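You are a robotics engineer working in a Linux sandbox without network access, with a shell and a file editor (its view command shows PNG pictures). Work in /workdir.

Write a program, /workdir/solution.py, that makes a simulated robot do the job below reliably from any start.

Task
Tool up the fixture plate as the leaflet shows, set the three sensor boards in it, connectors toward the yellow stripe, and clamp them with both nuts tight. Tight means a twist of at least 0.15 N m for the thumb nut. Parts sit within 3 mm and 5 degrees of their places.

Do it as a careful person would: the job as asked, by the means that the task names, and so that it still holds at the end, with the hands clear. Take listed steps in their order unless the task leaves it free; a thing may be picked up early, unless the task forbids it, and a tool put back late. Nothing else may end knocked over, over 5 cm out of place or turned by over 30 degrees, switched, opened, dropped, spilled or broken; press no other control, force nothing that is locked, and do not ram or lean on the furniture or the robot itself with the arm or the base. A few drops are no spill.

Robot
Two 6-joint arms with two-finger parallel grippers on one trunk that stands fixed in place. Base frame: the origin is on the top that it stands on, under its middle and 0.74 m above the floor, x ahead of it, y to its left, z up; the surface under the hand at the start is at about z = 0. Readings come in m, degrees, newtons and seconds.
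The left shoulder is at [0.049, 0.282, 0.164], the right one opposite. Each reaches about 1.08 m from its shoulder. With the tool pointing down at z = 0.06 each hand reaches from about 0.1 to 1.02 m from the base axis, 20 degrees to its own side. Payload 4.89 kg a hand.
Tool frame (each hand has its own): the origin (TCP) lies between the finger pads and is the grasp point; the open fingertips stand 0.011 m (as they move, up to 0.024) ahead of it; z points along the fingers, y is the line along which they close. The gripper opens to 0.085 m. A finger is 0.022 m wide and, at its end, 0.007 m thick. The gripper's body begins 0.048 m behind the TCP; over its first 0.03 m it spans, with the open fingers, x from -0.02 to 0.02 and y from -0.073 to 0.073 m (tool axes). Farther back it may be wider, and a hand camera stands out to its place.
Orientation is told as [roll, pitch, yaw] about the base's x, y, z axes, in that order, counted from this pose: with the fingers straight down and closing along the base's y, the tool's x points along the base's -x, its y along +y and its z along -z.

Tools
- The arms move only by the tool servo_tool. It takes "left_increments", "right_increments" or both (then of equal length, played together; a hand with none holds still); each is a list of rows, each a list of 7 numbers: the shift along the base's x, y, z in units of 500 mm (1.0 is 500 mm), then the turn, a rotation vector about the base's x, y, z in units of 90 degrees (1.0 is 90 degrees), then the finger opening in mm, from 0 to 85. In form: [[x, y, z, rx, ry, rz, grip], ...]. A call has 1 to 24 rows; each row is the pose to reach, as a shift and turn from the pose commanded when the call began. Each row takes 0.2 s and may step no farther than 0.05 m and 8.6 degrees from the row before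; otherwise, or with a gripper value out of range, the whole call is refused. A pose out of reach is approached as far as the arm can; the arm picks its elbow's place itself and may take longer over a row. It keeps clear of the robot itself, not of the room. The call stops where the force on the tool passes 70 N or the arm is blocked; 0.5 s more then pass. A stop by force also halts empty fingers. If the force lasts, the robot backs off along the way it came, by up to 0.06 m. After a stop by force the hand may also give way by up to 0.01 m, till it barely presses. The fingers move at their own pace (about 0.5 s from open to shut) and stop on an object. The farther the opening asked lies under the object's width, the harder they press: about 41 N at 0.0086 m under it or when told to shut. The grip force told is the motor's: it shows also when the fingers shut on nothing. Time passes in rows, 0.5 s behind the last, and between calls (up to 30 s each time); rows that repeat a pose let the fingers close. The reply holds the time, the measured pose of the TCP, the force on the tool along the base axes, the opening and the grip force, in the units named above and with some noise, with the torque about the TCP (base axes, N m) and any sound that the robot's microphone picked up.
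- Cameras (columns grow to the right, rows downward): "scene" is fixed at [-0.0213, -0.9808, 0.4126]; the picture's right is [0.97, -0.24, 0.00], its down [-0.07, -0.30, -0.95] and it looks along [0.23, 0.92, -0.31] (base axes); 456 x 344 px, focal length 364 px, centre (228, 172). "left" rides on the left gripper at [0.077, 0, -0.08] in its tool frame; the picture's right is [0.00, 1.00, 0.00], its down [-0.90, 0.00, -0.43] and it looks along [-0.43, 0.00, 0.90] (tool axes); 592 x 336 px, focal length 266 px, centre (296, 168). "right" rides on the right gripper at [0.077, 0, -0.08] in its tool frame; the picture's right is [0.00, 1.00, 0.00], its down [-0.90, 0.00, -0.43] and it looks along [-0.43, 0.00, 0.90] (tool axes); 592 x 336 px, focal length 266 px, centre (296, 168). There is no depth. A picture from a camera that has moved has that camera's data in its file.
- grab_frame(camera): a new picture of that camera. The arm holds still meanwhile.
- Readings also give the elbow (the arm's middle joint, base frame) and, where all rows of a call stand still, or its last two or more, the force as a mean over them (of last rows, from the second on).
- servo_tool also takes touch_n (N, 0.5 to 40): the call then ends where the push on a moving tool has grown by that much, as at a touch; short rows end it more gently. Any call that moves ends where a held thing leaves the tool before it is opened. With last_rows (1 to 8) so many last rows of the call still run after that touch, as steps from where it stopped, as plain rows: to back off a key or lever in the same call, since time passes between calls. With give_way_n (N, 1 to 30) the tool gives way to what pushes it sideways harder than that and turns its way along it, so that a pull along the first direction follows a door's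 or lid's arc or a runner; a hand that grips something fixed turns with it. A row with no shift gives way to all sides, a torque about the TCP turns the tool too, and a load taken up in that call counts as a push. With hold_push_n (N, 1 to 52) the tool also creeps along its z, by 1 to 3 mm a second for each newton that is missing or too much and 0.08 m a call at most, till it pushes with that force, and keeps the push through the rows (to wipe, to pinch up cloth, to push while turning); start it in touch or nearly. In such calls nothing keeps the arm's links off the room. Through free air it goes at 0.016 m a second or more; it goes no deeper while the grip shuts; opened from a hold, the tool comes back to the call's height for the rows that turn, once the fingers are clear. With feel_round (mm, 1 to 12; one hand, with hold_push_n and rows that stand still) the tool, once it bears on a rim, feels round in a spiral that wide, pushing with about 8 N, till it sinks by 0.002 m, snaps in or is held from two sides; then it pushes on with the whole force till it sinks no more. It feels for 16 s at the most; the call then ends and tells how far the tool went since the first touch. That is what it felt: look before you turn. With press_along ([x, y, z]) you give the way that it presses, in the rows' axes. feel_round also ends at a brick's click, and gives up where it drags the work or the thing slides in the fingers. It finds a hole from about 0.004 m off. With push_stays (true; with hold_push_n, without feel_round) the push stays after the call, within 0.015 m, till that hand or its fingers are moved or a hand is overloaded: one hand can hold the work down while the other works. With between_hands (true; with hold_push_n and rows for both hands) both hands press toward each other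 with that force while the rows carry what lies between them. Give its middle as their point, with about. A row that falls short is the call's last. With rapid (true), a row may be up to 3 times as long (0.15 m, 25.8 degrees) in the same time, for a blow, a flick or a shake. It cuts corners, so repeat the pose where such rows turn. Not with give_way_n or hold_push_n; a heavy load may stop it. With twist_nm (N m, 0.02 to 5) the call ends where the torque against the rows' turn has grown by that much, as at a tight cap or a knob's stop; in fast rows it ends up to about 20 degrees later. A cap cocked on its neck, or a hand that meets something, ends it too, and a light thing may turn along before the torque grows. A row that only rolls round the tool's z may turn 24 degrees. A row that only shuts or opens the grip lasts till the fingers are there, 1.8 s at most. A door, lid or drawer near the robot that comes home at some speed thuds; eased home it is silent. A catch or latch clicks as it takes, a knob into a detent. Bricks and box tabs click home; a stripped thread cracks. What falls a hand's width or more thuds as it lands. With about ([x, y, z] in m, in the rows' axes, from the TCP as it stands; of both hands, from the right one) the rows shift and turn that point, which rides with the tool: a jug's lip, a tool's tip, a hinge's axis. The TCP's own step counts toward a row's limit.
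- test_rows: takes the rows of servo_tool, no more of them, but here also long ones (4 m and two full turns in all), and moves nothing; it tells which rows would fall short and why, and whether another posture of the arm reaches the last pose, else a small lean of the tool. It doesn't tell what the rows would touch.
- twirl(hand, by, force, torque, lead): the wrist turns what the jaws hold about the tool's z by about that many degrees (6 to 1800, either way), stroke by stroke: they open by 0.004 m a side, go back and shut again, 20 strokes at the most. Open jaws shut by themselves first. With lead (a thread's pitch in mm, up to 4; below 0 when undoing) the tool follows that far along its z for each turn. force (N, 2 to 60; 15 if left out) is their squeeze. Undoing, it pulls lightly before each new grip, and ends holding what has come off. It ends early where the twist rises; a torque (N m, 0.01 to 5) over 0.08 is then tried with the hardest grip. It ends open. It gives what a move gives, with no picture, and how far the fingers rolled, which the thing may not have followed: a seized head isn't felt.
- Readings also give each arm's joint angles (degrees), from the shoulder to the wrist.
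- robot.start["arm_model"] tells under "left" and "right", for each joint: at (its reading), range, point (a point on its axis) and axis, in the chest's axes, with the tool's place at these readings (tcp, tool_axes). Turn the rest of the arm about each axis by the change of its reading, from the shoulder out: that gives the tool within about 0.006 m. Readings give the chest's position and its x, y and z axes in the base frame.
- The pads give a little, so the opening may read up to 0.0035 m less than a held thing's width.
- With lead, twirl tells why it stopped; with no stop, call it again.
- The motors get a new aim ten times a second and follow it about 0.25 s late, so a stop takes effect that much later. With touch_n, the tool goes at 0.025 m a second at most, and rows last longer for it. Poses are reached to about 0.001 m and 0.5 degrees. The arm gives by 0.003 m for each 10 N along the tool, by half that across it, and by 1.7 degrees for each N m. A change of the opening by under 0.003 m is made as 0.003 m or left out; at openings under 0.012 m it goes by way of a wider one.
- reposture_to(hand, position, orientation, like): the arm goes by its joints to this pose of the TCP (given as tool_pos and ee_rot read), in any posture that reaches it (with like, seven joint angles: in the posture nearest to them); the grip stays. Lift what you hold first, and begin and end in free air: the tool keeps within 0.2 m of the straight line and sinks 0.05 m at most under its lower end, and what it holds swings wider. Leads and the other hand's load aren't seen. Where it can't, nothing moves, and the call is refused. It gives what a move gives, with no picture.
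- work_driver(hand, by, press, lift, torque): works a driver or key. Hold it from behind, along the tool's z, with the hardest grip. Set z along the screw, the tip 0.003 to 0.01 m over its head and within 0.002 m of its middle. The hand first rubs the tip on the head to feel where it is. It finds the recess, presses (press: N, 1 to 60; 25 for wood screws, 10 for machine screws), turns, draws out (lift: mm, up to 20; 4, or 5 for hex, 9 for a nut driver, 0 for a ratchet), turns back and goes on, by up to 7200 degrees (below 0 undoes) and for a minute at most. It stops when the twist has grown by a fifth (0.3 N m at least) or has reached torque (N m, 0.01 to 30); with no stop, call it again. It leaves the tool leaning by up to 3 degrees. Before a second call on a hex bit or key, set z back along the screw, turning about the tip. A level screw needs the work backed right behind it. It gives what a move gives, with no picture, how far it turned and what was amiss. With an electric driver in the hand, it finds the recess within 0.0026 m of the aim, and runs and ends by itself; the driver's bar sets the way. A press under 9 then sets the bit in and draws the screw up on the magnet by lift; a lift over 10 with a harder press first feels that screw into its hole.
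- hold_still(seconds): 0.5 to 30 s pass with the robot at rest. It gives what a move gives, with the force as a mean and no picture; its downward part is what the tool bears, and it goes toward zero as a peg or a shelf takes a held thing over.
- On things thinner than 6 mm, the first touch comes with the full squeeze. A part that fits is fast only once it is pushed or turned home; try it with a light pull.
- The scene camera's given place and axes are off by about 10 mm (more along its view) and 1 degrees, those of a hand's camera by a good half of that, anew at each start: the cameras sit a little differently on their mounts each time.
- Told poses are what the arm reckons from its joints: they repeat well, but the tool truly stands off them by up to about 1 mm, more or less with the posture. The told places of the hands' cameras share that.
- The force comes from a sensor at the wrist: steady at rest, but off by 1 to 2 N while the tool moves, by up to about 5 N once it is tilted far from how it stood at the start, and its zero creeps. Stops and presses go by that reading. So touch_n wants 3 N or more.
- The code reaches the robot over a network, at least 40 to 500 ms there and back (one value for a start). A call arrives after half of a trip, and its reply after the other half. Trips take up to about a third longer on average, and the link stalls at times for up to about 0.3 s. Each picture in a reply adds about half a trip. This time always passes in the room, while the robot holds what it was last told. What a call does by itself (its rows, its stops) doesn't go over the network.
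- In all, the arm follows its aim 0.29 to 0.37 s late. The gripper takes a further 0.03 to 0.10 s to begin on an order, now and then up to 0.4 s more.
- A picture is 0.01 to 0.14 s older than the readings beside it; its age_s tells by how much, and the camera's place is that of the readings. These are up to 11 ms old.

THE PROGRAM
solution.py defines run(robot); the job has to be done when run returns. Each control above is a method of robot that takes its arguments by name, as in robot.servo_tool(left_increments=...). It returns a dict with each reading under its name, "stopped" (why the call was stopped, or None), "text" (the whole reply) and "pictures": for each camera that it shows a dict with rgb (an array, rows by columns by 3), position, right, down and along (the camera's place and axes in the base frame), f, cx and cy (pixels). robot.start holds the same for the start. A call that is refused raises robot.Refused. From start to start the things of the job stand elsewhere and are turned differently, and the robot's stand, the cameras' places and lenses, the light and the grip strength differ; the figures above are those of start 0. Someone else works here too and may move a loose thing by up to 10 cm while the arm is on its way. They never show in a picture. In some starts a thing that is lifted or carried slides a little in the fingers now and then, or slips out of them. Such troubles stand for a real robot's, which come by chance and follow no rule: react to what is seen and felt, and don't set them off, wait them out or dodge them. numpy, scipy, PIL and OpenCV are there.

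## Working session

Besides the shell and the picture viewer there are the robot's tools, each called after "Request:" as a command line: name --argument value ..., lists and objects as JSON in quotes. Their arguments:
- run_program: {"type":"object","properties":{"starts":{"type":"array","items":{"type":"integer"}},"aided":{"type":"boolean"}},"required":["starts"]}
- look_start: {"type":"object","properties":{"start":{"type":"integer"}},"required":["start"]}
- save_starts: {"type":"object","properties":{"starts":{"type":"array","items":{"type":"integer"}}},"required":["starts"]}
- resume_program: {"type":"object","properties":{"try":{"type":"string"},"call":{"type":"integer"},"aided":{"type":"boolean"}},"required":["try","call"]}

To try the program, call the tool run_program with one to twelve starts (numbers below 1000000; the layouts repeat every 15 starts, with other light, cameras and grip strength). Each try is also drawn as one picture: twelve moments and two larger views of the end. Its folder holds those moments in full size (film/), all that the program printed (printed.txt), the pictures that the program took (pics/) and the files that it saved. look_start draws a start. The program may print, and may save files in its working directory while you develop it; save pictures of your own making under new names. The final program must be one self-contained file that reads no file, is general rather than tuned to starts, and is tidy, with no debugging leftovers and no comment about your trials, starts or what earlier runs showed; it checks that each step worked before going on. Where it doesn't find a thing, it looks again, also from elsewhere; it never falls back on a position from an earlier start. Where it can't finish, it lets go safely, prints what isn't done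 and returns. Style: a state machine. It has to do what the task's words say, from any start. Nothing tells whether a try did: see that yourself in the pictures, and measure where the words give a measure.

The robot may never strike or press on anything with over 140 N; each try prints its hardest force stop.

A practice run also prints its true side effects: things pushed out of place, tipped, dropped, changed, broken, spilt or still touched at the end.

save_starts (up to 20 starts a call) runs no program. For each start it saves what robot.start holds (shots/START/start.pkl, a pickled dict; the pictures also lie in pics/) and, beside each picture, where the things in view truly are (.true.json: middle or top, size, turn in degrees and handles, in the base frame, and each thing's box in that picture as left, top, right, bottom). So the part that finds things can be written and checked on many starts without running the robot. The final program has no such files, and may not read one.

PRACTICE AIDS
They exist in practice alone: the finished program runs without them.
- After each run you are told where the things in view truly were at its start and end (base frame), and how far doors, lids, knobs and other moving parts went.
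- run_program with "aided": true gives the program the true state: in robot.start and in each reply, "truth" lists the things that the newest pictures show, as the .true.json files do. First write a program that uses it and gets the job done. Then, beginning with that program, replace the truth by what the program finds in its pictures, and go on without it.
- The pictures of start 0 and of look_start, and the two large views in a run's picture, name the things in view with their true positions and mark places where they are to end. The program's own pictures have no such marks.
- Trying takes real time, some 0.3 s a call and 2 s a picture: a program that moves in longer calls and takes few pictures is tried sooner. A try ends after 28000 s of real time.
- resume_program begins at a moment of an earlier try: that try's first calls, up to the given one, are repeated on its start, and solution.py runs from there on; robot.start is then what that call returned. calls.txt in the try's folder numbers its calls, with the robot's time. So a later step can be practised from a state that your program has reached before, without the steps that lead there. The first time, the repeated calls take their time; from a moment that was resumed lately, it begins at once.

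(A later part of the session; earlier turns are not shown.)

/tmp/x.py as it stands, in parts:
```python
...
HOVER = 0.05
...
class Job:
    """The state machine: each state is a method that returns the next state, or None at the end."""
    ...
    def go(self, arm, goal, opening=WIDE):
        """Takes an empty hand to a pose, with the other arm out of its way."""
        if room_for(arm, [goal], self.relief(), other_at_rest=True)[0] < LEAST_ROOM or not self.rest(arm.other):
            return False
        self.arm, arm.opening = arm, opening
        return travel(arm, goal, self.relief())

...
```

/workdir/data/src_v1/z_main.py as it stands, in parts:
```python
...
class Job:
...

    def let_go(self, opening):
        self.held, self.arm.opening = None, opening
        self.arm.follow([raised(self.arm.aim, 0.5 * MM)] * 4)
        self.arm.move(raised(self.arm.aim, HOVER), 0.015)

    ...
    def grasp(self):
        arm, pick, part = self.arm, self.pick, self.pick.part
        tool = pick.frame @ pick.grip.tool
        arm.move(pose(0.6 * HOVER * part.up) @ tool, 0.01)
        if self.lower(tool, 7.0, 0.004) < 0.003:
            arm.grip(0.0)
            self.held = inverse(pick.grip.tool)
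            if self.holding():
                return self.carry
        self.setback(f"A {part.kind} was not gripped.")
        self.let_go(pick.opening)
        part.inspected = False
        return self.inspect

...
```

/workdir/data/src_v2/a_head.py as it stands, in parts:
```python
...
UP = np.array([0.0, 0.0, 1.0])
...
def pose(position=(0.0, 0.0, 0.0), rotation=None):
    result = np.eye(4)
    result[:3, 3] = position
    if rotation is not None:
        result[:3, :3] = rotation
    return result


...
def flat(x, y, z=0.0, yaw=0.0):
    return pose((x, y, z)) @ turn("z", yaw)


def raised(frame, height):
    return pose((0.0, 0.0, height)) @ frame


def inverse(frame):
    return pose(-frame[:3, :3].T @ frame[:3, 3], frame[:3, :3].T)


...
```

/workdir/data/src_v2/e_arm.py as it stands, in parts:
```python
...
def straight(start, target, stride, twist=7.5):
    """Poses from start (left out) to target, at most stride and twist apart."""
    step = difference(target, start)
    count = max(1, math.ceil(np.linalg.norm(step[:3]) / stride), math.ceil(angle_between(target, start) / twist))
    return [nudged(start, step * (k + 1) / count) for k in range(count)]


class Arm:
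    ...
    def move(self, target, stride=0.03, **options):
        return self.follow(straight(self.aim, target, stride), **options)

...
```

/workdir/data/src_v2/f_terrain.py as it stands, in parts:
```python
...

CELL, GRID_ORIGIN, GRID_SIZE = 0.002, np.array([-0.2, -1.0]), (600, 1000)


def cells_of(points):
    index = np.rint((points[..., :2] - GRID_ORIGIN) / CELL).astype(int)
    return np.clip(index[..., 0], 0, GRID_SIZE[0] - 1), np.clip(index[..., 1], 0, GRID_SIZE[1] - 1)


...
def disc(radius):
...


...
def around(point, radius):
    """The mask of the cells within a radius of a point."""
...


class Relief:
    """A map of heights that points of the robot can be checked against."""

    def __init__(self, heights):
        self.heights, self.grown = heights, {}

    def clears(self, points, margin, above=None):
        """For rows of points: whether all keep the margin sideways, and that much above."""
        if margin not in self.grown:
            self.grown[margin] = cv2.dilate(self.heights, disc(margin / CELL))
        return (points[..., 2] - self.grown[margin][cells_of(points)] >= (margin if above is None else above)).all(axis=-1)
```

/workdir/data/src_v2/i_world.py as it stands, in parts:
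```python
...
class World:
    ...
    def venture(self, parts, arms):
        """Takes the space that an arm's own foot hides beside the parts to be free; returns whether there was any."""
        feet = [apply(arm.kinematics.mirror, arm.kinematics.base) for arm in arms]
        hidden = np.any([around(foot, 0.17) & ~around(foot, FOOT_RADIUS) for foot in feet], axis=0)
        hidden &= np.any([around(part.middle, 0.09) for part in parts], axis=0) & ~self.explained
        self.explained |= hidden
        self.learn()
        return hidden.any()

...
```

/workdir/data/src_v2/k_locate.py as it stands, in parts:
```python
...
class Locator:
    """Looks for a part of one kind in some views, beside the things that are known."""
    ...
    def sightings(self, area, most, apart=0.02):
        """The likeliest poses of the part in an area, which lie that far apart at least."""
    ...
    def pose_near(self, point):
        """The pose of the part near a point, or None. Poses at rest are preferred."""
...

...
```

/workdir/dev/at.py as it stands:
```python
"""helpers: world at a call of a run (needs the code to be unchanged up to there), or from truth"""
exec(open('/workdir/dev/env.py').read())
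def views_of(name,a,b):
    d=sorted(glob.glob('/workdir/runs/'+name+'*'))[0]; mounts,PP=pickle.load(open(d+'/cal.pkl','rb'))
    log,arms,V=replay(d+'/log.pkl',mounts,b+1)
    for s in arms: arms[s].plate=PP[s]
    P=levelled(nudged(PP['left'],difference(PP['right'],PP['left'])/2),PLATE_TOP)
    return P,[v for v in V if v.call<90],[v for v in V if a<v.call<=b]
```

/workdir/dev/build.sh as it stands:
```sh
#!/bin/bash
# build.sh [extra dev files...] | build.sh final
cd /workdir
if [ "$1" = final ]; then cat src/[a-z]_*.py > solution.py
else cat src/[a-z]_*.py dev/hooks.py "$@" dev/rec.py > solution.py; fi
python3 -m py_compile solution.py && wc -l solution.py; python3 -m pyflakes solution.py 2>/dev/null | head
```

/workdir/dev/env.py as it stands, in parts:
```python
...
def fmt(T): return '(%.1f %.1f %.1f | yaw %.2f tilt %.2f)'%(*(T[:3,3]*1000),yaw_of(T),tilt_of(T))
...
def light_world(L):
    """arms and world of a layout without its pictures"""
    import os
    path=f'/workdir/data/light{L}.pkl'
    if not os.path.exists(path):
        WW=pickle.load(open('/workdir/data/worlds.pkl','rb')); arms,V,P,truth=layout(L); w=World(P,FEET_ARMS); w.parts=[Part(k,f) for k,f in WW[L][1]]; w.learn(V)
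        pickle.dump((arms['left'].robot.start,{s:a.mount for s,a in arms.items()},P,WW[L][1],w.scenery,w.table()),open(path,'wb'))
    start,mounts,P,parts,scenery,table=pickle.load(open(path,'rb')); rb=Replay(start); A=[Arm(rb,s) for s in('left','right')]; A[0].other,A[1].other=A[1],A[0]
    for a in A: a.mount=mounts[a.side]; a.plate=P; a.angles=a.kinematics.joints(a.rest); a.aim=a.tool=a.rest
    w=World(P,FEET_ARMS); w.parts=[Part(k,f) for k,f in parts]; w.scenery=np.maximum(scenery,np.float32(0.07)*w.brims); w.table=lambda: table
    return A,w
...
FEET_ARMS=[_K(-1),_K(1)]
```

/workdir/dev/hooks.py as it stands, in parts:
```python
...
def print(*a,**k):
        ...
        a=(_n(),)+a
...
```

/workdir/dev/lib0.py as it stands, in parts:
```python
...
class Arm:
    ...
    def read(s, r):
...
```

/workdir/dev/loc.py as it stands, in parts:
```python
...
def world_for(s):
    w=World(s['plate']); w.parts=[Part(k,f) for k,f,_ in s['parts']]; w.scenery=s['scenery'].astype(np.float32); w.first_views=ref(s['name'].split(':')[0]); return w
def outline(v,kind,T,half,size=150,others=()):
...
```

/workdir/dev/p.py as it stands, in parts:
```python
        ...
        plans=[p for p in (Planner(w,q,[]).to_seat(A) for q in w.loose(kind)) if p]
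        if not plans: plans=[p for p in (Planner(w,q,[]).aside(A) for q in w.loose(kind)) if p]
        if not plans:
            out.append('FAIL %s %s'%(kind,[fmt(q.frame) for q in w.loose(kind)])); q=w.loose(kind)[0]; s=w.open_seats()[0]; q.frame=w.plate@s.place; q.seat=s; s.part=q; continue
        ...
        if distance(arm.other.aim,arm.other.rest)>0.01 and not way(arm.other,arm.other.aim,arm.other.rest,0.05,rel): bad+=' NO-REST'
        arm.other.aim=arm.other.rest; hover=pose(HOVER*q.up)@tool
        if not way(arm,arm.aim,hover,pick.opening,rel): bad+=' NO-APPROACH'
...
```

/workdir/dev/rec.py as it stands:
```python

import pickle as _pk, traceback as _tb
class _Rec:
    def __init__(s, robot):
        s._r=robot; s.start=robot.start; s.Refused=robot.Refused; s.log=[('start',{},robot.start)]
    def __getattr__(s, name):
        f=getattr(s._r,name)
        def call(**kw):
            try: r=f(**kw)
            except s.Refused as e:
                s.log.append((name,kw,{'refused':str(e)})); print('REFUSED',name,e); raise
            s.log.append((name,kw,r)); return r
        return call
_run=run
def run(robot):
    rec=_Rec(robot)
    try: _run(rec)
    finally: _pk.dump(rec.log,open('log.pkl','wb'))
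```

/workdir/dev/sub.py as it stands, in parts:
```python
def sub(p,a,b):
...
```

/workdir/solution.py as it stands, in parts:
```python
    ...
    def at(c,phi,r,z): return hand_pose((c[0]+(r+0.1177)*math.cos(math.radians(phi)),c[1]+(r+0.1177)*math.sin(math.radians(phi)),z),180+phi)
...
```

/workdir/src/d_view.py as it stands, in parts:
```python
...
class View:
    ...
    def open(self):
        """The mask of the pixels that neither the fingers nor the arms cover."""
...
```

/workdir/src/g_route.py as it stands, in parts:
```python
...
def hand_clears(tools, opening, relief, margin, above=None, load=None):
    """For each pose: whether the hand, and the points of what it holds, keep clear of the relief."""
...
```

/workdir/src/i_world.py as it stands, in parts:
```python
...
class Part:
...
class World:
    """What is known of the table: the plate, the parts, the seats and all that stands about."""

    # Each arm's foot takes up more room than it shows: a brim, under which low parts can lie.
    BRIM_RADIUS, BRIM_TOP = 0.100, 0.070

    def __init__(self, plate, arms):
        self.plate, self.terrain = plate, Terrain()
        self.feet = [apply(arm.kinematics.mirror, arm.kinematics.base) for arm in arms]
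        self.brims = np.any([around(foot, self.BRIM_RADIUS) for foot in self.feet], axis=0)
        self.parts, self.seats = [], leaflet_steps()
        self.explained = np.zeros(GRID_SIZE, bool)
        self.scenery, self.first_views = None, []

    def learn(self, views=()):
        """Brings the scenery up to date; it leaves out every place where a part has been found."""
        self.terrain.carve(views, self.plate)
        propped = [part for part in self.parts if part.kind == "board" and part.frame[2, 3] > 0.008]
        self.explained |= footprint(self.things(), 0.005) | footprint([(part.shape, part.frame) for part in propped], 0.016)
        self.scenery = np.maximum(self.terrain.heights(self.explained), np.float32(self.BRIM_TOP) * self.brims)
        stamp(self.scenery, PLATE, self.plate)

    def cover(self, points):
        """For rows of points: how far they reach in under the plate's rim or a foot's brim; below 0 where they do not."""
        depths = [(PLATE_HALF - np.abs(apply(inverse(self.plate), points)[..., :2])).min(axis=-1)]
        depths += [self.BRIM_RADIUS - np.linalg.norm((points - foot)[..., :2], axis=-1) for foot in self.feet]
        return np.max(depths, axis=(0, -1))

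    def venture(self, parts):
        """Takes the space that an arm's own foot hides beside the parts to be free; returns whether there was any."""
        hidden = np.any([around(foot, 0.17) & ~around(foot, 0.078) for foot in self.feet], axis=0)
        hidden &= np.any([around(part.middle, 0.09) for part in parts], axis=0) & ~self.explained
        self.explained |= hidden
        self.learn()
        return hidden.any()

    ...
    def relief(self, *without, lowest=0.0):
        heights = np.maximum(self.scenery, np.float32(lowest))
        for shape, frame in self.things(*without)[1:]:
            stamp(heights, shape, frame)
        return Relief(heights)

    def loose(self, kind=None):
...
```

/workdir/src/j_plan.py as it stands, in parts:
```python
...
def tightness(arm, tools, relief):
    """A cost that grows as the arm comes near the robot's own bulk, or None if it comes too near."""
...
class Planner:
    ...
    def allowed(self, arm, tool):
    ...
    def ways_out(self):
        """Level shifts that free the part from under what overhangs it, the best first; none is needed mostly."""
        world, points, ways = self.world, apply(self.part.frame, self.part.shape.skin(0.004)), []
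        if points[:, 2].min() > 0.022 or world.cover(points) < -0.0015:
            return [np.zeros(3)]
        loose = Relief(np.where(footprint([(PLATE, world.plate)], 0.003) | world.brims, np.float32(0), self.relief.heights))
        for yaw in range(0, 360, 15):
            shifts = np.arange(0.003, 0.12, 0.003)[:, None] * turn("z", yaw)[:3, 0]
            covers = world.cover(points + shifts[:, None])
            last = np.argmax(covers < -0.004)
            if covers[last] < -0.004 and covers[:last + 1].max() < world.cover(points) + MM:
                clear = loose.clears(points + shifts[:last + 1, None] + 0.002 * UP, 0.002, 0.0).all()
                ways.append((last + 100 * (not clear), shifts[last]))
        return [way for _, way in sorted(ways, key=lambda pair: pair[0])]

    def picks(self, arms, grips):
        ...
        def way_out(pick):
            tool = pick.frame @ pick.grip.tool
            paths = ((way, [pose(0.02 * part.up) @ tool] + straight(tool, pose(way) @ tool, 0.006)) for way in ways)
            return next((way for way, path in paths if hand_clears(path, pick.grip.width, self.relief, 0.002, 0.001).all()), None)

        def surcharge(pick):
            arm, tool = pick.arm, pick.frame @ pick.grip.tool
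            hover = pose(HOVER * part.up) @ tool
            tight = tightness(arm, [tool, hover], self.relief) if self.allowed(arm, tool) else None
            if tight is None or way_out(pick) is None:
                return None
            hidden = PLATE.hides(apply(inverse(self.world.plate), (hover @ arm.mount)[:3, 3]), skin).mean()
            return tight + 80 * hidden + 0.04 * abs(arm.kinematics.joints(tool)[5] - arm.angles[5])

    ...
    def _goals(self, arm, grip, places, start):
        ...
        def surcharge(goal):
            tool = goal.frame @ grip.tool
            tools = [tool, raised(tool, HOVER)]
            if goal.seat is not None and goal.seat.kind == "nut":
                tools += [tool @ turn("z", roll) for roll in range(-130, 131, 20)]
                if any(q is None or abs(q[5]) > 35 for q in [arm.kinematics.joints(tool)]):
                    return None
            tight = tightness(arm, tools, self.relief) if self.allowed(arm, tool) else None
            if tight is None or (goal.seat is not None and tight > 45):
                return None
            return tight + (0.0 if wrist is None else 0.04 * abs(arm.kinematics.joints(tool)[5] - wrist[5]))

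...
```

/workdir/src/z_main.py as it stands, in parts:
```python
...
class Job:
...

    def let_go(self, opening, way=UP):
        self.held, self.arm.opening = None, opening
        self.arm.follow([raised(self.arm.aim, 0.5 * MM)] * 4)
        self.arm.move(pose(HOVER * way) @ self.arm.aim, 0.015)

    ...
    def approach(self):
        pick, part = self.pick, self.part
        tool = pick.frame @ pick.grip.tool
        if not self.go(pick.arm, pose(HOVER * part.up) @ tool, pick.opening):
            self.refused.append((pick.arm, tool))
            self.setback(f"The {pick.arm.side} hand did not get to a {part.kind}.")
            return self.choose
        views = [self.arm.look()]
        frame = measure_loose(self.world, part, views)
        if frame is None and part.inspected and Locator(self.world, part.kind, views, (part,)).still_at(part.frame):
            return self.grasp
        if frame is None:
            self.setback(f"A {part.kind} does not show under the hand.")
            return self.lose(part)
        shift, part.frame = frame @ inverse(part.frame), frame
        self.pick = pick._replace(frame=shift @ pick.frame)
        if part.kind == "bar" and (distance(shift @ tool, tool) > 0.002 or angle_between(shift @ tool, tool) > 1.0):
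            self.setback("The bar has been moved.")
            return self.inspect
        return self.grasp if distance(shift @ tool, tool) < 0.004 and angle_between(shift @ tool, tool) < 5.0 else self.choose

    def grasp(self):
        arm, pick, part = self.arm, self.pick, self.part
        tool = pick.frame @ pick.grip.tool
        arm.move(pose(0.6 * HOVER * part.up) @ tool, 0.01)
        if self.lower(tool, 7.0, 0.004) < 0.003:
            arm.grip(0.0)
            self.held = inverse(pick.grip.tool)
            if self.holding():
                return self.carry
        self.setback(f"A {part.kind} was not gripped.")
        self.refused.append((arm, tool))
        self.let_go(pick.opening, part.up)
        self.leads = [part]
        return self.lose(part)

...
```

View /tmp/a.png

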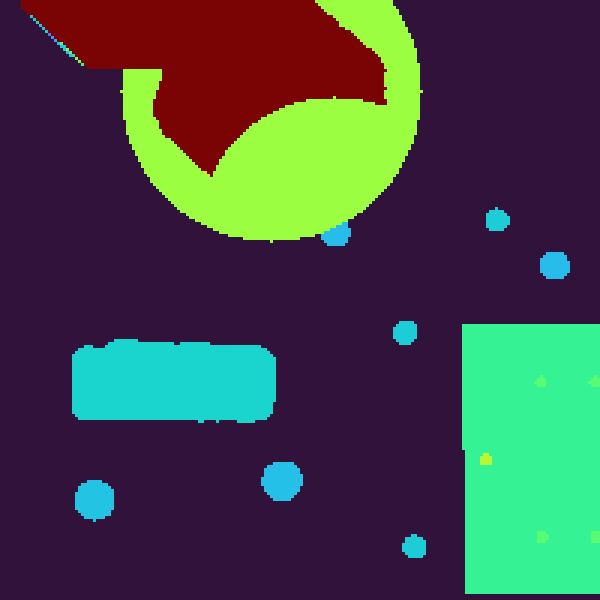

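```bash
cd /workdir; cat > /tmp/e.py <<'E'
exec(open('/workdir/dev/sub.py').read())
s=open('/workdir/src/f_terrain.py').read(); a=s.index('class Relief:')
sub('f_',s[a:],'''class Relief:
    """A map of heights, and the mask of the cells under a brim, that points of the robot can be checked against."""

    def __init__(self, heights, brims=np.zeros(GRID_SIZE, bool)):
        self.heights, self.brims, self.grown = heights, brims, {}

    def clears(self, points, margin, above=None):
        """For rows of points: whether all keep the margin sideways, and that much above."""
        if margin not in self.grown:
            self.grown[margin] = [cv2.dilate(grid, disc(margin / CELL)) for grid in (self.heights, np.uint8(self.brims))]
        cells, z = cells_of(points), points[..., 2]
        heights, brims = (grid[cells] for grid in self.grown[margin])
        heights = np.maximum(heights, BRIM_TOP * (brims & (z > BRIM_BOTTOM)))
        return (z - heights >= (margin if above is None else above)).all(axis=-1)
''')
sub('f_','''CELL, GRID_ORIGIN, GRID_SIZE = 0.002, np.array([-0.2, -1.0]), (600, 1000)
''','''CELL, GRID_ORIGIN, GRID_SIZE = 0.002, np.array([-0.2, -1.0]), (600, 1000)
# Each arm's foot takes up more room than it shows: a brim, under which low parts can lie.
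FOOT_RADIUS, BRIM_RADIUS, BRIM_BOTTOM, BRIM_TOP = 0.078, 0.100, 0.026, 0.070
''')
sub('i_','''    # Each arm's foot takes up more room than it shows: a brim, under which low parts can lie.
    BRIM_RADIUS, BRIM_TOP = 0.100, 0.070

''','')
sub('i_','around(foot, self.BRIM_RADIUS)','around(foot, BRIM_RADIUS)')
sub('i_','[self.BRIM_RADIUS - np','[BRIM_RADIUS - np')
sub('i_','np.maximum(self.terrain.heights(self.explained), np.float32(self.BRIM_TOP) * self.brims)','self.terrain.heights(self.explained)')
sub('i_','~around(foot, 0.078)','~around(foot, FOOT_RADIUS)')
sub('i_','return Relief(heights)','return Relief(heights, self.brims)')
sub('j_',' | world.brims, np.float32(0)',', np.float32(0)')
sub('j_','''            paths = ((way, [pose(0.02 * part.up) @ tool] + straight(tool, pose(way) @ tool, 0.006)) for way in ways)
''','''            paths = ((way, straight(tool, pose(way) @ tool, 0.006) + straight(pose(way) @ tool, pose(way + 0.03 * part.up) @ tool, 0.01))
                     for way in ways)
''')
sub('j_','''            hover = pose(HOVER * part.up) @ tool
            tight = tightness(arm, [tool, hover], self.relief) if self.allowed(arm, tool) else None
            if tight is None or way_out(pick) is None:
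''','''            hover = backed(tool, HOVER)
            tight = tightness(arm, [tool, hover], self.relief) if self.allowed(arm, tool) else None
            way_in = straight(tool, hover, 0.0125)
            if tight is None or not hand_clears(way_in, pick.opening, self.relief, 0.002, 0.001).all() or way_out(pick) is None:
''')
sub('j_','tools = [tool, raised(tool, HOVER)]','tools = [tool, raised(tool, HOVER), backed(tool, HOVER)]')
sub('a_','''def inverse(frame):''','''def backed(tool, length):
    """A pose of the tool drawn back along its fingers."""
    return tool @ pose((0.0, 0.0, -length))


def inverse(frame):''')
sub('z_','''    def let_go(self, opening, way=UP):''','''    def let_go(self, opening):''')
sub('z_','self.arm.move(pose(HOVER * way) @ self.arm.aim, 0.015)','self.arm.move(backed(self.arm.aim, HOVER), 0.015)')
sub('z_','self.go(pick.arm, pose(HOVER * part.up) @ tool, pick.opening)','self.go(pick.arm, backed(tool, HOVER), pick.opening)')
sub('z_','arm.move(pose(0.6 * HOVER * part.up) @ tool, 0.01)','arm.move(backed(tool, 0.6 * HOVER), 0.01)')
sub('z_','self.let_go(pick.opening, part.up)','self.let_go(pick.opening)')
E
python3 /tmp/e.py; sed -i 's/w.scenery=np.maximum(scenery,np.float32(0.07)\*w.brims); w.table/w.scenery=scenery; w.table/' dev/env.py; sed -i "s/World(s\['plate'\])/World(s['plate'],FEET_ARMS)/" dev/loc.py
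sed -i 's/hover=pose(HOVER\*q.up)@tool/hover=backed(tool,HOVER)/' dev/p.py
python3 - <<'E'
s=open('/workdir/dev/p.py').read()
s=s.replace("        if not plans:\n            out.append('FAIL","        if not plans and not getattr(w,'vent',0):\n            w.vent=1; out.append('VENTURE')\n            for q in w.loose(kind): w.scenery[np.any([around(f,0.17)&~around(f,FOOT_RADIUS) for f in w.feet],axis=0)&around(q.middle,0.09)]=0\n            continue\n        if not plans:\n            out.append('FAIL")
open('/workdir/dev/p.py','w').write(s)
E
python3 dev/p.py 0 0 1 2 3 4 5 6 7 > /tmp/p1 & python3 dev/p.py 0 8 9 10 11 12 13 14 > /tmp/p2; wait; cat /tmp/p1 /tmp/p2
```

```text
0 23s pin(0.06,-0.30) R w14 o24 lean60 c44+7 ASIDE | board(0.18,0.08) R w11 o20 lean0 c21+3 out6 ASIDE | board(0.29,0.45) R w11 o20 lean15 c27+3 ASIDE | board(0.48,0.05) R w11 o20 lean13 c28+2 ASIDE | nut(0.41,-0.06) L w25 o35 lean0 c28+4 ASIDE
1 20s pin(0.58,-0.35) R w14 o24 lean15 c30+8 ASIDE | pin(0.23,-0.58) R w14 o24 lean29 c27+9 ASIDE | board(0.15,0.28) R w32 o42 lean1 c46+48 | sleeve(0.16,-0.61) R w18 o27 lean30 c40+10 ASIDE
2 14s board(0.10,0.28) R w11 o20 lean15 c33+4 ASIDE | sleeve(0.15,-0.38) L w18 o26 lean30 c75+8 out12 ASIDE
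3 17s block(0.20,0.42) R w60 o68 lean0 c84+5 | board(0.30,0.11) R w32 o38 lean0 c40+42 | board(0.14,0.24) R w11 o20 lean6 c16+3 ASIDE | nut(0.23,-0.59) R w25 o35 lean29 c36+6 ASIDE
4 13s 
5 15s sleeve(0.21,-0.63) R w18 o27 lean15 c28+11 ASIDE
6 15s board(0.43,-0.11) R w11 o20 lean15 c36+5 out9 ASIDE | sleeve(0.16,-0.46) R w18 o27 lean45 c79+7 ASIDE
7 14s pin(0.24,-0.50) L w14 o24 lean29 c27+9 ASIDE
route time mean 0.11 max 0.22
8 20s pin(0.24,-0.60) R w14 o24 lean14 c31+10 ASIDE | block(0.50,-0.06) R w60 o69 lean15 c13+3 ASIDE | board(0.50,0.07) L w11 o20 lean1 c16+1 ASIDE | board(0.17,0.02) L w11 o20 lean1 c18+1 ASIDE
9 14s board(0.18,0.25) R w32 o42 lean0 c16+6 out6 ASIDE
10 16s board(0.29,0.42) R w11 o20 lean14 c38+3 ASIDE | board(0.19,0.38) R w11 o20 lean15 c28+4 ASIDE
11 16s nut(0.14,-0.58) R w25 o35 lean29 c30+9 ASIDE
12 18s sleeve(0.29,-0.47) R w18 o27 lean29 c28+3 ASIDE | bar(0.09,-0.29) L w22 o32 lean14 c126+13 ASIDE
13 13s 
14 17s sleeve(0.08,-0.54) R w18 o27 lean45 c68+9 ASIDE | bar(0.34,-0.33) R w22 o30 lean14 c98+6 ASIDE | nut(0.18,-0.39) L w25 o35 lean29 c41+8 ASIDE
route time mean 0.11 max 0.20
```

```bash
cd /workdir; cat > dev/only.py <<'E'

_ts=Job.take_stock
def take_stock(self):
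    r=_ts(self); self.world.seats=[s for s in self.world.seats if s.kind in ('sleeve','bar','nut')]; return r
Job.take_stock=take_stock
E
dev/build.sh dev/only.py
(python3 dev/loc2.py $(seq 0 24) > /tmp/loc2.txt 2>&1 &) 
```

```text
2472 solution.py
```

Request:
run_program --starts '[2,4,6,11,12,14]'

```text
start 2: the program ran to its end; ended at 968 s after 236 calls; force stops 0; side effects: none; picture: runs/032_start2/film.png
truly, at the start (base frame, m): stop block middle [0.302, 0.049, 0.011], turned -19.0 degrees; stop block middle [0.416, 0.04, 0.011], turned -72.0 degrees; support pin middle [0.363, -0.325, 0.012], turned -6.0 degrees; stop block middle [0.271, 0.151, 0.011], turned 147.0 degrees; stop block middle [0.399, 0.225, 0.011], turned 168.0 degrees; sensor board middle [0.105, 0.278, 0.006], turned -41.0 degrees; support pin middle [0.22, -0.33, 0.012], turned 83.0 degrees; stop block middle [0.457, 0.349, 0.011], turned 99.0 degrees; stop block middle [0.484, 0.255, 0.011], turned 172.0 degrees; sensor board middle [0.453, 0.112, 0.006], turned -93.0 degrees; hold-down bar middle [0.455, -0.162, 0.008], turned -79.0 degrees; spacer sleeve middle [0.153, -0.376, 0.01], turned 24.0 degrees; thumb nut middle [0.332, -0.538, 0.01], turned 162.0 degrees; thumb nut middle [0.319, -0.413, 0.01], turned -82.0 degrees; leaflet middle [0.631, -0.134, 0.133], turned -92.0 degrees; black antistatic tote middle [0.61, 0.29, 0.028], turned -90.0 degrees
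truly, at the end (base frame, m): stop block middle [0.302, 0.049, 0.011], turned -19.0 degrees; stop block middle [0.416, 0.04, 0.011], turned -72.0 degrees; sensor board middle [0.335, 0.354, 0.006], turned 125.0 degrees; stop block middle [0.271, 0.151, 0.011], turned 147.0 degrees; stop block middle [0.399, 0.225, 0.011], turned 168.0 degrees; sensor board middle [0.105, 0.278, 0.006], turned -41.0 degrees; support pin middle [0.22, -0.33, 0.012], turned 83.0 degrees; stop block middle [0.457, 0.349, 0.011], turned 99.0 degrees; stop block middle [0.484, 0.255, 0.011], turned 172.0 degrees; sensor board middle [0.453, 0.112, 0.006], turned -93.0 degrees; hold-down bar middle [0.305, -0.14, 0.066], turned -90.0 degrees; spacer sleeve middle [0.305, -0.278, 0.052], turned -56.0 degrees; thumb nut middle [0.305, -0.003, 0.083], turned -139.0 degrees; thumb nut middle [0.305, -0.277, 0.083], turned -109.0 degrees
101 sleeve (154.1 -376.8 0.0|y-0.0 t0.0) left w18 o27 lean30 c64+8 -> ASIDE (150.0 -100.0 -0.5|y-90.0 t0.0)
112 A sleeve is set down to be taken again.
132 examine sleeve(150.3 -99.3 -0.4|y149.0 t0.0)
237 The job is done.

start 4: the program ran to its end; ended at 1066 s after 212 calls; force stops 0; side effects: none; picture: runs/032_start4/film.png
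truly, at the start (base frame, m): support pin middle [0.259, -0.39, 0.012], turned -173.0 degrees; stop block middle [0.389, 0.212, 0.011], turned 162.0 degrees; stop block middle [0.103, -0.131, 0.011], turned 117.0 degrees; support pin middle [0.381, -0.485, 0.012], turned -127.0 degrees; stop block middle [0.195, 0.219, 0.011], turned 117.0 degrees; stop block middle [0.167, 0.077, 0.011], turned -140.0 degrees; sensor board middle [0.183, 0.135, 0.009], turned -108.0 degrees; support pin middle [0.31, -0.544, 0.012], turned -159.0 degrees; stop block middle [0.416, 0.332, 0.011], turned -9.0 degrees; stop block middle [0.16, 0.301, 0.011], turned 63.0 degrees; sensor board middle [0.487, 0.082, 0.006], turned -17.0 degrees; hold-down bar middle [0.252, -0.331, 0.008], turned 2.0 degrees; spacer sleeve middle [0.376, -0.412, 0.01], turned -31.0 degrees; spacer sleeve middle [0.318, -0.421, 0.01], turned 91.0 degrees; thumb nut middle [0.432, -0.283, 0.01], turned -176.0 degrees; thumb nut middle [0.444, -0.418, 0.01], turned 133.0 degrees
truly, at the end (base frame, m): support pin middle [0.259, -0.39, 0.012], turned -173.0 degrees; stop block middle [0.103, -0.131, 0.011], turned 117.0 degrees; support pin middle [0.381, -0.485, 0.012], turned -127.0 degrees; stop block middle [0.195, 0.219, 0.011], turned 117.0 degrees; stop block middle [0.167, 0.077, 0.011], turned -140.0 degrees; sensor board middle [0.183, 0.135, 0.009], turned -108.0 degrees; support pin middle [0.31, -0.544, 0.012], turned -159.0 degrees; stop block middle [0.16, 0.301, 0.011], turned 63.0 degrees; hold-down bar middle [0.305, -0.141, 0.066], turned 90.0 degrees; spacer sleeve middle [0.305, -0.277, 0.052], turned 91.0 degrees; thumb nut middle [0.305, -0.277, 0.083], turned 128.0 degrees
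213 The job is done.

start 6: the program ran to its end; ended at 1081 s after 247 calls; force stops 0; side effects: none; picture: runs/032_start6/film.png
truly, at the start (base frame, m): stop block middle [0.394, 0.206, 0.011], turned 149.0 degrees; stop block middle [0.324, 0.145, 0.011], turned 14.0 degrees; sensor board middle [0.451, 0.33, 0.006], turned -3.0 degrees; stop block middle [0.316, 0.231, 0.011], turned -102.0 degrees; stop block middle [0.467, 0.126, 0.011], turned -44.0 degrees; sensor board middle [0.224, 0.238, 0.024], turned -25.0 degrees; stop block middle [0.369, 0.365, 0.011], turned -119.0 degrees; stop block middle [0.484, 0.0, 0.011], turned -140.0 degrees; sensor board middle [0.433, -0.112, 0.006], turned 143.0 degrees; hold-down bar middle [0.052, -0.208, 0.008], turned 80.0 degrees; thumb nut middle [0.344, -0.43, 0.01], turned 74.0 degrees; leaflet middle [0.637, -0.123, 0.133], turned -91.0 degrees; black antistatic tote middle [0.61, 0.34, 0.028], turned -90.0 degrees; price list book middle [0.61, -0.51, 0.008], turned -84.0 degrees
truly, at the end (base frame, m): stop block middle [0.394, 0.206, 0.011], turned 149.0 degrees; sensor board middle [0.451, 0.33, 0.006], turned -3.0 degrees; support pin middle [0.287, -0.309, 0.012], turned 112.0 degrees; stop block middle [0.467, 0.126, 0.011], turned -44.0 degrees; stop block middle [0.369, 0.365, 0.011], turned -119.0 degrees; stop block middle [0.484, 0.0, 0.011], turned -140.0 degrees; sensor board middle [0.433, -0.112, 0.006], turned 143.0 degrees; hold-down bar middle [0.305, -0.091, 0.066], turned 90.0 degrees; spacer sleeve middle [0.305, -0.227, 0.052], turned -85.0 degrees; thumb nut middle [0.305, -0.227, 0.083], turned 47.0 degrees; thumb nut middle [0.305, 0.047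, 0.083], turned 57.0 degrees
102 sleeve (164.5 -459.0 0.1|y0.0 t0.0) right w18 o27 lean45 c91+7 -> ASIDE (160.0 -100.0 -0.5|y90.0 t0.0)
117 A sleeve is set down to be taken again.
134 examine sleeve(160.0 -100.6 -0.4|y-140.5 t0.0)
248 The job is done.

start 11: the program ran to its end; ended at 895 s after 240 calls; force stops 0; side effects: none; picture: runs/032_start11/film.png
truly, at the start (base frame, m): support pin middle [0.471, -0.417, 0.012], turned 2.0 degrees; stop block middle [0.491, -0.041, 0.011], turned 98.0 degrees; stop block middle [0.1, 0.183, 0.011], turned 67.0 degrees; sensor board middle [0.428, 0.007, 0.009], turned -134.0 degrees; support pin middle [0.375, -0.517, 0.012], turned 117.0 degrees; stop block middle [0.485, 0.164, 0.011], turned -47.0 degrees; stop block middle [0.402, 0.2, 0.011], turned -179.0 degrees; sensor board middle [0.456, 0.345, 0.006], turned -139.0 degrees; stop block middle [0.2, 0.363, 0.011], turned 164.0 degrees; sensor board middle [0.388, 0.134, 0.006], turned -66.0 degrees; hold-down bar middle [0.298, -0.365, 0.008], turned -3.0 degrees; spacer sleeve middle [0.429, -0.292, 0.01], turned -176.0 degrees; spacer sleeve middle [0.499, -0.528, 0.01], turned -98.0 degrees; thumb nut middle [0.534, -0.415, 0.01], turned 117.0 degrees; thumb nut middle [0.141, -0.585, 0.01], turned -131.0 degrees; price list book middle [0.61, -0.56, 0.008], turned -84.0 degrees
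truly, at the end (base frame, m): support pin middle [0.471, -0.417, 0.012], turned 2.0 degrees; stop block middle [0.491, -0.041, 0.011], turned 98.0 degrees; stop block middle [0.1, 0.183, 0.011], turned 67.0 degrees; sensor board middle [0.428, 0.007, 0.009], turned -134.0 degrees; support pin middle [0.375, -0.517, 0.012], turned 117.0 degrees; stop block middle [0.485, 0.164, 0.011], turned -47.0 degrees; stop block middle [0.402, 0.2, 0.011], turned -179.0 degrees; sensor board middle [0.456, 0.345, 0.006], turned -139.0 degrees; support pin middle [0.183, -0.271, 0.012], turned -10.0 degrees; stop block middle [0.2, 0.363, 0.011], turned 164.0 degrees; stop block middle [0.176, 0.019, 0.011], turned -148.0 degrees; sensor board middle [0.388, 0.134, 0.006], turned -66.0 degrees; hold-down bar middle [0.305, -0.14, 0.066], turned 90.0 degrees; thumb nut middle [0.305, -0.003, 0.083], turned 79.0 degrees
180 nut (141.2 -584.4 0.0|y0.0 t0.0) right w25 o35 lean30 c31+9 -> ASIDE (150.0 -100.0 0.0|y-105.0 t0.0)
189 A nut is set down to be taken again.
204 examine nut(149.8 -100.5 -0.1|y-153.2 t0.0)
241 The job is done.

start 12: the program ran to its end; ended at 1025 s after 278 calls; force stops 0; side effects: none; picture: runs/032_start12/film.png
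truly, at the start (base frame, m): support pin middle [0.384, -0.153, 0.012], turned -98.0 degrees; stop block middle [0.444, 0.207, 0.011], turned -133.0 degrees; sensor board middle [0.298, 0.381, 0.006], turned 99.0 degrees; support pin middle [0.298, -0.574, 0.012], turned 168.0 degrees; stop block middle [0.411, -0.004, 0.011], turned -71.0 degrees; stop block middle [0.346, 0.128, 0.011], turned 147.0 degrees; support pin middle [0.31, -0.393, 0.012], turned -54.0 degrees; stop block middle [0.352, 0.231, 0.011], turned 49.0 degrees; stop block middle [0.439, 0.102, 0.011], turned -37.0 degrees; sensor board middle [0.427, 0.354, 0.006], turned -9.0 degrees; hold-down bar middle [0.092, -0.287, 0.008], turned 163.0 degrees; spacer sleeve middle [0.431, -0.395, 0.01], turned -160.0 degrees; spacer sleeve middle [0.286, -0.47, 0.01], turned -94.0 degrees; thumb nut middle [0.303, -0.304, 0.01], turned 47.0 degrees; thumb nut middle [0.393, -0.231, 0.01], turned -161.0 degrees; leaflet middle [0.591, -0.059, 0.133], turned -90.0 degrees
truly, at the end (base frame, m): support pin middle [0.384, -0.153, 0.012], turned -98.0 degrees; stop block middle [0.444, 0.207, 0.011], turned -133.0 degrees; sensor board middle [0.298, 0.381, 0.006], turned 99.0 degrees; support pin middle [0.298, -0.574, 0.012], turned 168.0 degrees; stop block middle [0.411, -0.004, 0.011], turned -71.0 degrees; stop block middle [0.346, 0.128, 0.011], turned 147.0 degrees; sensor board middle [0.127, -0.048, 0.006], turned 130.0 degrees; support pin middle [0.31, -0.393, 0.012], turned -54.0 degrees; stop block middle [0.352, 0.231, 0.011], turned 49.0 degrees; stop block middle [0.439, 0.102, 0.011], turned -37.0 degrees; sensor board middle [0.427, 0.354, 0.006], turned -9.0 degrees; hold-down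 bar middle [0.255, -0.091, 0.066], turned 90.0 degrees; thumb nut middle [0.255, 0.047, 0.083], turned 23.0 degrees; thumb nut middle [0.255, -0.227, 0.083], turned 149.0 degrees
109 sleeve (285.5 -471.3 0.1|y0.0 t0.0) left w18 o27 lean15 c27+3 -> ASIDE (380.0 -310.0 -0.5|y-75.0 t0.0)
124 A sleeve is set down to be taken again.
147 examine sleeve(380.6 -309.6 -0.5|y-63.7 t0.0)
171 bar (92.1 -287.5 -0.1|y72.9 t0.0) left w22 o32 lean15 c109+67 -> ASIDE (420.0 -310.0 0.0|y-15.0 t0.0)
184 A bar is set down to be taken again.
205 examine bar(420.7 -310.1 -0.1|y-15.1 t0.0)
279 The job is done.

start 14: the program ran to its end; ended at 1222 s after 317 calls; force stops 0; side effects: none; picture: runs/032_start14/film.png
truly, at the start (base frame, m): support pin middle [0.458, -0.058, 0.012], turned -95.0 degrees; stop block middle [0.48, -0.198, 0.011], turned -80.0 degrees; stop block middle [0.459, 0.009, 0.011], turned 58.0 degrees; sensor board middle [0.166, 0.236, 0.006], turned -77.0 degrees; support pin middle [0.316, -0.39, 0.012], turned -31.0 degrees; stop block middle [0.368, 0.223, 0.011], turned 143.0 degrees; stop block middle [0.459, 0.153, 0.011], turned 117.0 degrees; sensor board middle [0.441, 0.075, 0.006], turned -143.0 degrees; support pin middle [0.362, -0.421, 0.012], turned -125.0 degrees; stop block middle [0.484, 0.262, 0.011], turned -133.0 degrees; stop block middle [0.345, 0.381, 0.011], turned -8.0 degrees; sensor board middle [0.316, 0.313, 0.006], turned -82.0 degrees; hold-down bar middle [0.343, -0.325, 0.008], turned 7.0 degrees; spacer sleeve middle [0.081, -0.541, 0.01], turned 25.0 degrees; spacer sleeve middle [0.428, -0.402, 0.01], turned -118.0 degrees; thumb nut middle [0.361, -0.47, 0.01], turned 64.0 degrees
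truly, at the end (base frame, m): support pin middle [0.458, -0.058, 0.012], turned -95.0 degrees; stop block middle [0.48, -0.198, 0.011], turned -80.0 degrees; sensor board middle [0.166, 0.236, 0.006], turned -77.0 degrees; support pin middle [0.316, -0.39, 0.012], turned -31.0 degrees; stop block middle [0.368, 0.223, 0.011], turned 143.0 degrees; stop block middle [0.459, 0.153, 0.011], turned 117.0 degrees; sensor board middle [0.441, 0.075, 0.006], turned -143.0 degrees; support pin middle [0.362, -0.421, 0.012], turned -125.0 degrees; stop block middle [0.345, 0.381, 0.011], turned -8.0 degrees; sensor board middle [0.316, 0.313, 0.006], turned -82.0 degrees; hold-down bar middle [0.305, -0.14, 0.066], turned 90.0 degrees; thumb nut middle [0.305, -0.277, 0.083], turned 85.0 degrees; thumb nut middle [0.305, -0.003, 0.083], turned -141.0 degrees
95 A sleeve does not show under the hand.
127 examine sleeve(431.9 -480.8 -0.4|y-173.7 t0.0)
141 sleeve (80.5 -541.1 0.0|y0.0 t0.0) right w18 o27 lean45 c71+9 -> ASIDE (150.0 -100.0 -0.5|y90.0 t0.0)
152 A sleeve is set down to be taken again.
167 examine sleeve(150.3 -100.3 -0.4|y-148.8 t0.0)
189 bar (342.5 -325.0 0.0|y96.5 t0.0) right w22 o30 lean14 c100+6 -> ASIDE (160.0 -100.0 0.0|y180.0 t0.0)
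197 A bar is set down to be taken again.
214 examine bar(159.7 -100.2 -0.1|y-0.3 t0.0)
249 nut (176.4 -392.2 -0.0|y0.0 t0.0) left w25 o35 lean30 c41+8 -> ASIDE (170.0 40.0 0.0|y45.0 t0.0)
264 A nut is set down to be taken again.
281 examine nut(169.9 39.6 -0.1|y156.5 t0.0)
318 The job is done.
```

```bash
cd /workdir; for r in 2 4 6 11 12 14; do echo $r $(awk '/choose.*bar.*SEAT/{f=1} f&&/A bar is in/{f=0} f' runs/032_start$r/trace.txt | grep -E "carry|measure_held|lower|feel" | cut -c5-75 | tail -4 | tr -s ' ' | tr '\n' ';'); done; cat /tmp/loc2.txt | cut -c1-170
```

```text
2 lower [0.2 0.3 0.1|-0.2 -0.0 0.2] [0.2 0.1 0.6] ;carry gap 22.1 F [ 0.4 0.4 -1.3] ; measure_held sup 0.86 n 40 [0.1 0.2 0.8|0.0 -0.2 0.0]; lower [0.3 -0.4 -0.6|-0.1 -0.0 0.0] [ 0.4 0.4 -0.7] stopped in row;
4 lower [0.0 0.2 0.4|0.1 0.2 0.1] [ 0.9 -1. 0. ] ;carry gap 22.1 F [ 0.5 -0.6 -2.3] ; measure_held sup 0.96 n 47 [0.2 0.2 -0.0|0.0 0.1 0.3]; lower [-0.1 0.2 0.2|-0.1 0.1 -0.2] [ 0. 0.1 -2.8] stopped in row ;
6 lower [0.0 -0.0 -0.2|0.1 -0.0 0.0] [-0.4 0.8 0.2] ;carry gap 22.1 F [-0.6 0.5 -2. ] ; measure_held sup 0.96 n 46 [0.0 0.2 -0.3|0.0 0.0 0.2]; lower [-0.0 -0.2 0.5|0.0 -0.1 -0.0] [-0.2 0.4 -1.7] stopped in row;
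11 lower [0.3 -0.1 0.1|0.2 0.1 -0.1] [ 0. -0.4 0.4] ;carry gap 22.1 F [-0.1 0.3 -2. ] ; measure_held sup 0.95 n 48 [0.0 0.1 0.4|0.0 -0.1 -0.1]; lower [-0.3 0.1 0.3|0.1 0.1 -0.1] [-0.1 -0.2 -1.7] stopped in row 1;
12 lower [-0.1 0.1 -0.7|-0.0 -0.2 -0.1] [0. 0.2 0.9] ;carry gap 22.0 F [-0.3 0.2 -1.8] ; measure_held sup 0.96 n 49 [0.1 0.1 0.1|0.0 -0.0 -0.1]; lower [0.1 -0.0 -0.2|-0.0 0.0 -0.1] [-0.1 0. -1.4] stopped in row;
14 lower [0.2 0.1 0.2|0.2 -0.2 -0.1] [-0.2 -0.1 -0.6] ;carry gap 22.0 F [-0.7 -0.5 -2. ] ; measure_held sup 0.93 n 48 [0.2 -0.1 0.9|-0.0 0.2 -0.0]; lower [-0.2 0.4 -0.6|-0.1 0.2 -0.1] [-0.7 -0.2 -2.5] stopped in row;
0 pin t90 3s e [0.0505 0.7695 0.0117] tilt 90 (1, 0, 0) plate  0s left w14 o20 lean29 c114+5 ->  (0, 0, 1)
1 nut t3 4s e [0.0744 0.6434 0.0071] tilt 0 (0, 0, 1) plate  1s left w25 o35 lean0 c9+4 ->  (0, 0, 1)
2 nut t180 4s e [ 0.3682  0.3672 -0.0313] tilt 180 (0, 0, -1) plate  1s left w25 o35 lean45 c86+4 ->  (1, 0, 0)
3 sleeve t0 2s e [-0.4707  0.298  -0.9634] tilt 0 (0, 0, 1) plate  1s left w18 o27 lean0 c5+4 ->  (0, 0, 1)
4 block t180 8s e [-0.144   0.4951 -0.4499] tilt 180 (0, 0, -1)   1s left w26 o36 lean0 c14+3 ->  (0, 0, -1)
5 block t0 9s e [-0.1707 -0.2809 -0.6156] tilt 0 (0, 0, 1) plate  1s left w60 o69 lean0 c40+2 ->  (0, 0, 1)
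6 block t0 6s e [-0.3305  0.079  -0.4525] tilt 0 (0, 0, 1)  meas 1s left w60 o69 lean14 c12+3 ->  (0, 0, 1)
7 board t9 7s e [ 0.2517 -0.6342 -4.9082] tilt 9 (0, 0, 1) plate meas 1s left w32 o42 lean9 c12+3 ->  (0, 0, 1)
8 board t12 8s e [-0.2403  0.3612 -7.7121] tilt 0 (0, 0, 1) plate meas 1s left w11 o17 lean0 c87+6 ->  (0, 0, 1)
9 board t164 7s e [-0.0235  0.2453  0.1831] tilt 165 (0, 0, -1) plate  0s NO PLAN
10 nut t58 4s e [-0.0453 -0.0089 -0.6023] tilt 58 (0.848, 0, 0.53) plate  0s left w25 o35 lean28 c31+7 ->  (0, 0, 1)
11 sleeve t0 2s e [-0.1002  0.0354 -1.5203] tilt 0 (0, 0, 1) plate  1s left w18 o27 lean0 c5+3 ->  (0, 0, 1)
12 sleeve t0 1s e [ 0.4662 -0.5464 -0.9869] tilt 0 (0, 0, 1)  meas 1s left w18 o27 lean0 c5+0 ->  (0, 0, 1)
13 sleeve t0 2s e [ 0.6679  0.0358 -0.3022] tilt 0 (0, 0, 1) plate  0s left w18 o27 lean0 c0+0 -> SEAT (0, 0, 1)
14 nut t90 7s e [-0.5603  1.4244  0.7514] tilt 87 (1, 0, 0) plate  0s NO PLAN
15 nut t90 4s e [-0.1351 -0.1089 -0.4172] tilt 90 (1, 0, 0) plate  0s NO PLAN
16 bar t180 14s e [-0.3217 -0.3484 -0.462 ] tilt 180 (0, 0, -1)   2s left w22 o32 lean0 c4+4 ->  (0, 0, -1)
17 nut t95 4s e [-0.2343 -0.2725 -0.0373] tilt 94 (1, 0, 0) plate  1s left w25 o35 lean63 c137+4 ->  (0, 0, 1)
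18 nut t58 3s e [ 0.2244 -0.4166 -0.5758] tilt 58 (0.848, 0, 0.53)   1s left w25 o35 lean28 c36+2 ->  (0, 0, 1)
19 pin t90 3s e [-0.0906  0.5708 -0.0131] tilt 90 (1, 0, 0) plate  0s left w14 o24 lean59 c77+4 ->  (0, 0, 1)
20 pin t90 4s e [ 0.4845 -0.1699  0.0053] tilt 90 (1, 0, 0) plate  0s left w14 o20 lean45 c91+6 ->  (0, 0, 1)
21 block t0 9s e [ 0.1153  0.1651 -0.7543] tilt 0 (0, 0, 1) plate  4s left w60 o69 lean0 c35+4 ->  (0, 0, 1)
22 nut t3 13s e [-0.8986 -0.6896 -0.0446] tilt 0 (0, 0, 1) plate  6s left w25 o35 lean0 c30+2 ->  (0, 0, 1)
23 board t0 26s e [-0.3853  0.1062  0.2675] tilt 0 (0, 0, 1) plate meas 2s left w32 o42 lean0 c30+6 ->  (0, 0, 1)
24 block t0 8s e [ 0.0931 -0.6623 -0.555 ] tilt 0 (0, 0, 1)  meas 1s left w26 o36 lean0 c4+3 ->  (0, 0, 1)
```

```bash
cd /workdir; cat dev/loc.py | head -20 | cut -c1-250; cat > /tmp/a.py <<'E'
import sys,os,pickle,glob
name,last=sys.argv[1],sys.argv[2]
exec(open('/workdir/dev/at.py').read())
for name,a,b,T in (('026_start32',363,380,flat(.2911,.1797,0,30.1)),('026_start38',293,312,flat(.482,.078,0,-90))):
    P,F,V=views_of(name,a,b); w=World(P,FEET_ARMS); w.first_views=F; w.learn(F)
    w.parts=[Part('board',T)]; w.learn(); w.parts=[]
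    t=time.time(); L=Locator(w,'board',V); S=L.sightings(around(T[:3,3],0.2),4); print(name,len(V),'%.0fs'%(time.time()-t),[('%.0f/%.2f'%(s.evidence,s.agreement),fmt(s.frame)) for s in S])
    r=L.pose_near(T[:3,3]); print('  near',r is not None and fmt(r))
E
python3 /tmp/a.py x y
```

```text
"""loc.py wide|close [sample numbers]: tests locate on the drop samples"""
exec(open('/workdir/dev/env.py').read())
S=pickle.load(open('data/drops.pkl','rb')); mode=sys.argv[1]; ims=[]; tags=[]; rng=np.random.default_rng(0)
@functools.lru_cache(maxsize=1)
def ref(n): return [unpack(p) for p in pickle.load(open('data/ref%s.pkl'%n,'rb'))]
def world_for(s):
    w=World(s['plate'],FEET_ARMS); w.parts=[Part(k,f) for k,f,_ in s['parts']]; w.scenery=s['scenery'].astype(np.float32); w.first_views=ref(s['name'].split(':')[0]); return w
def outline(v,kind,T,half,size=150,others=()):
    c=apply(T,SHAPES[kind].middle); im=cut(v,c,half,size); px,d=v.project(c); k=size/2/(half*v.focal/d)
    for p in edges_in_view(v,SKETCHES[kind],T,others)[1]: cv2.circle(im,((p-px)*k+size/2).round().astype(int).tolist(),0,(255,0,255),-1)
    return im
for i in [int(a) for a in sys.argv[2:]] or [k for k in range(len(S)) if k!=16 or mode=='close']:
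    s=S[i]; w=world_for(s); kind=s['kind']; c=np.array(s['truth']['centre']); V=[unpack(p) for p in s[mode]]; t=time.time()
    area=footprint([(SHAPES['pin'],pose(s['at']))],0.22) if mode=='wide' else footprint([(SHAPES['pin'],pose(c+rng.normal(0,0.004,3)))],0.012)
    for e in s['extra']:
        if mode=='wide' and np.linalg.norm(e-c)>0.04: area&=~footprint([(SHAPES['pin'],pose(e))],0.03)
    L=Locator(w,kind,V); R=L.sightings(area,8)
    def d(r): return '%.0f/%.2f%s e%.1f t%.0f'%(r.evidence,r.agreement,{8:'B',0:'P',-4:'s'}[L.bonus(r.frame)]+'f%.2f'%L.filled(apply(r.frame,0.7*L.shape.skin(0.005)+0.3*L.shape.middle),L.others).mean(),np.linalg.norm(apply(r.frame,SHAPES[kind].middle
    print(i,kind,'t%d'%s['truth']['tilt'],'%.0fs'%(time.time()-t),'|',' | '.join(d(r) for r in R[:4]),flush=True)
    for r in R[:1+(mode=='wide')]:
026_start32 5 15s [('118/0.87', '(291.1 179.8 -0.2 | yaw 30.16 tilt 0.02)'), ('73/0.59', '(382.9 126.7 -0.1 | yaw -2.54 tilt 0.03)'), ('9/0.24', '(313.4 360.8 -0.0 | yaw -54.02 tilt 0.01)')]
  near (291.1 179.8 -0.2 | yaw 30.16 tilt 0.02)
026_start38 5 6s [('119/0.90', '(482.5 77.8 -0.3 | yaw -90.17 tilt 0.04)'), ('11/0.26', '(481.7 98.5 -0.1 | yaw -90.54 tilt 0.00)')]
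  near (482.5 77.8 -0.3 | yaw -90.17 tilt 0.04)
```

```bash
cd /workdir; dev/build.sh
```

```text
2467 solution.py
```

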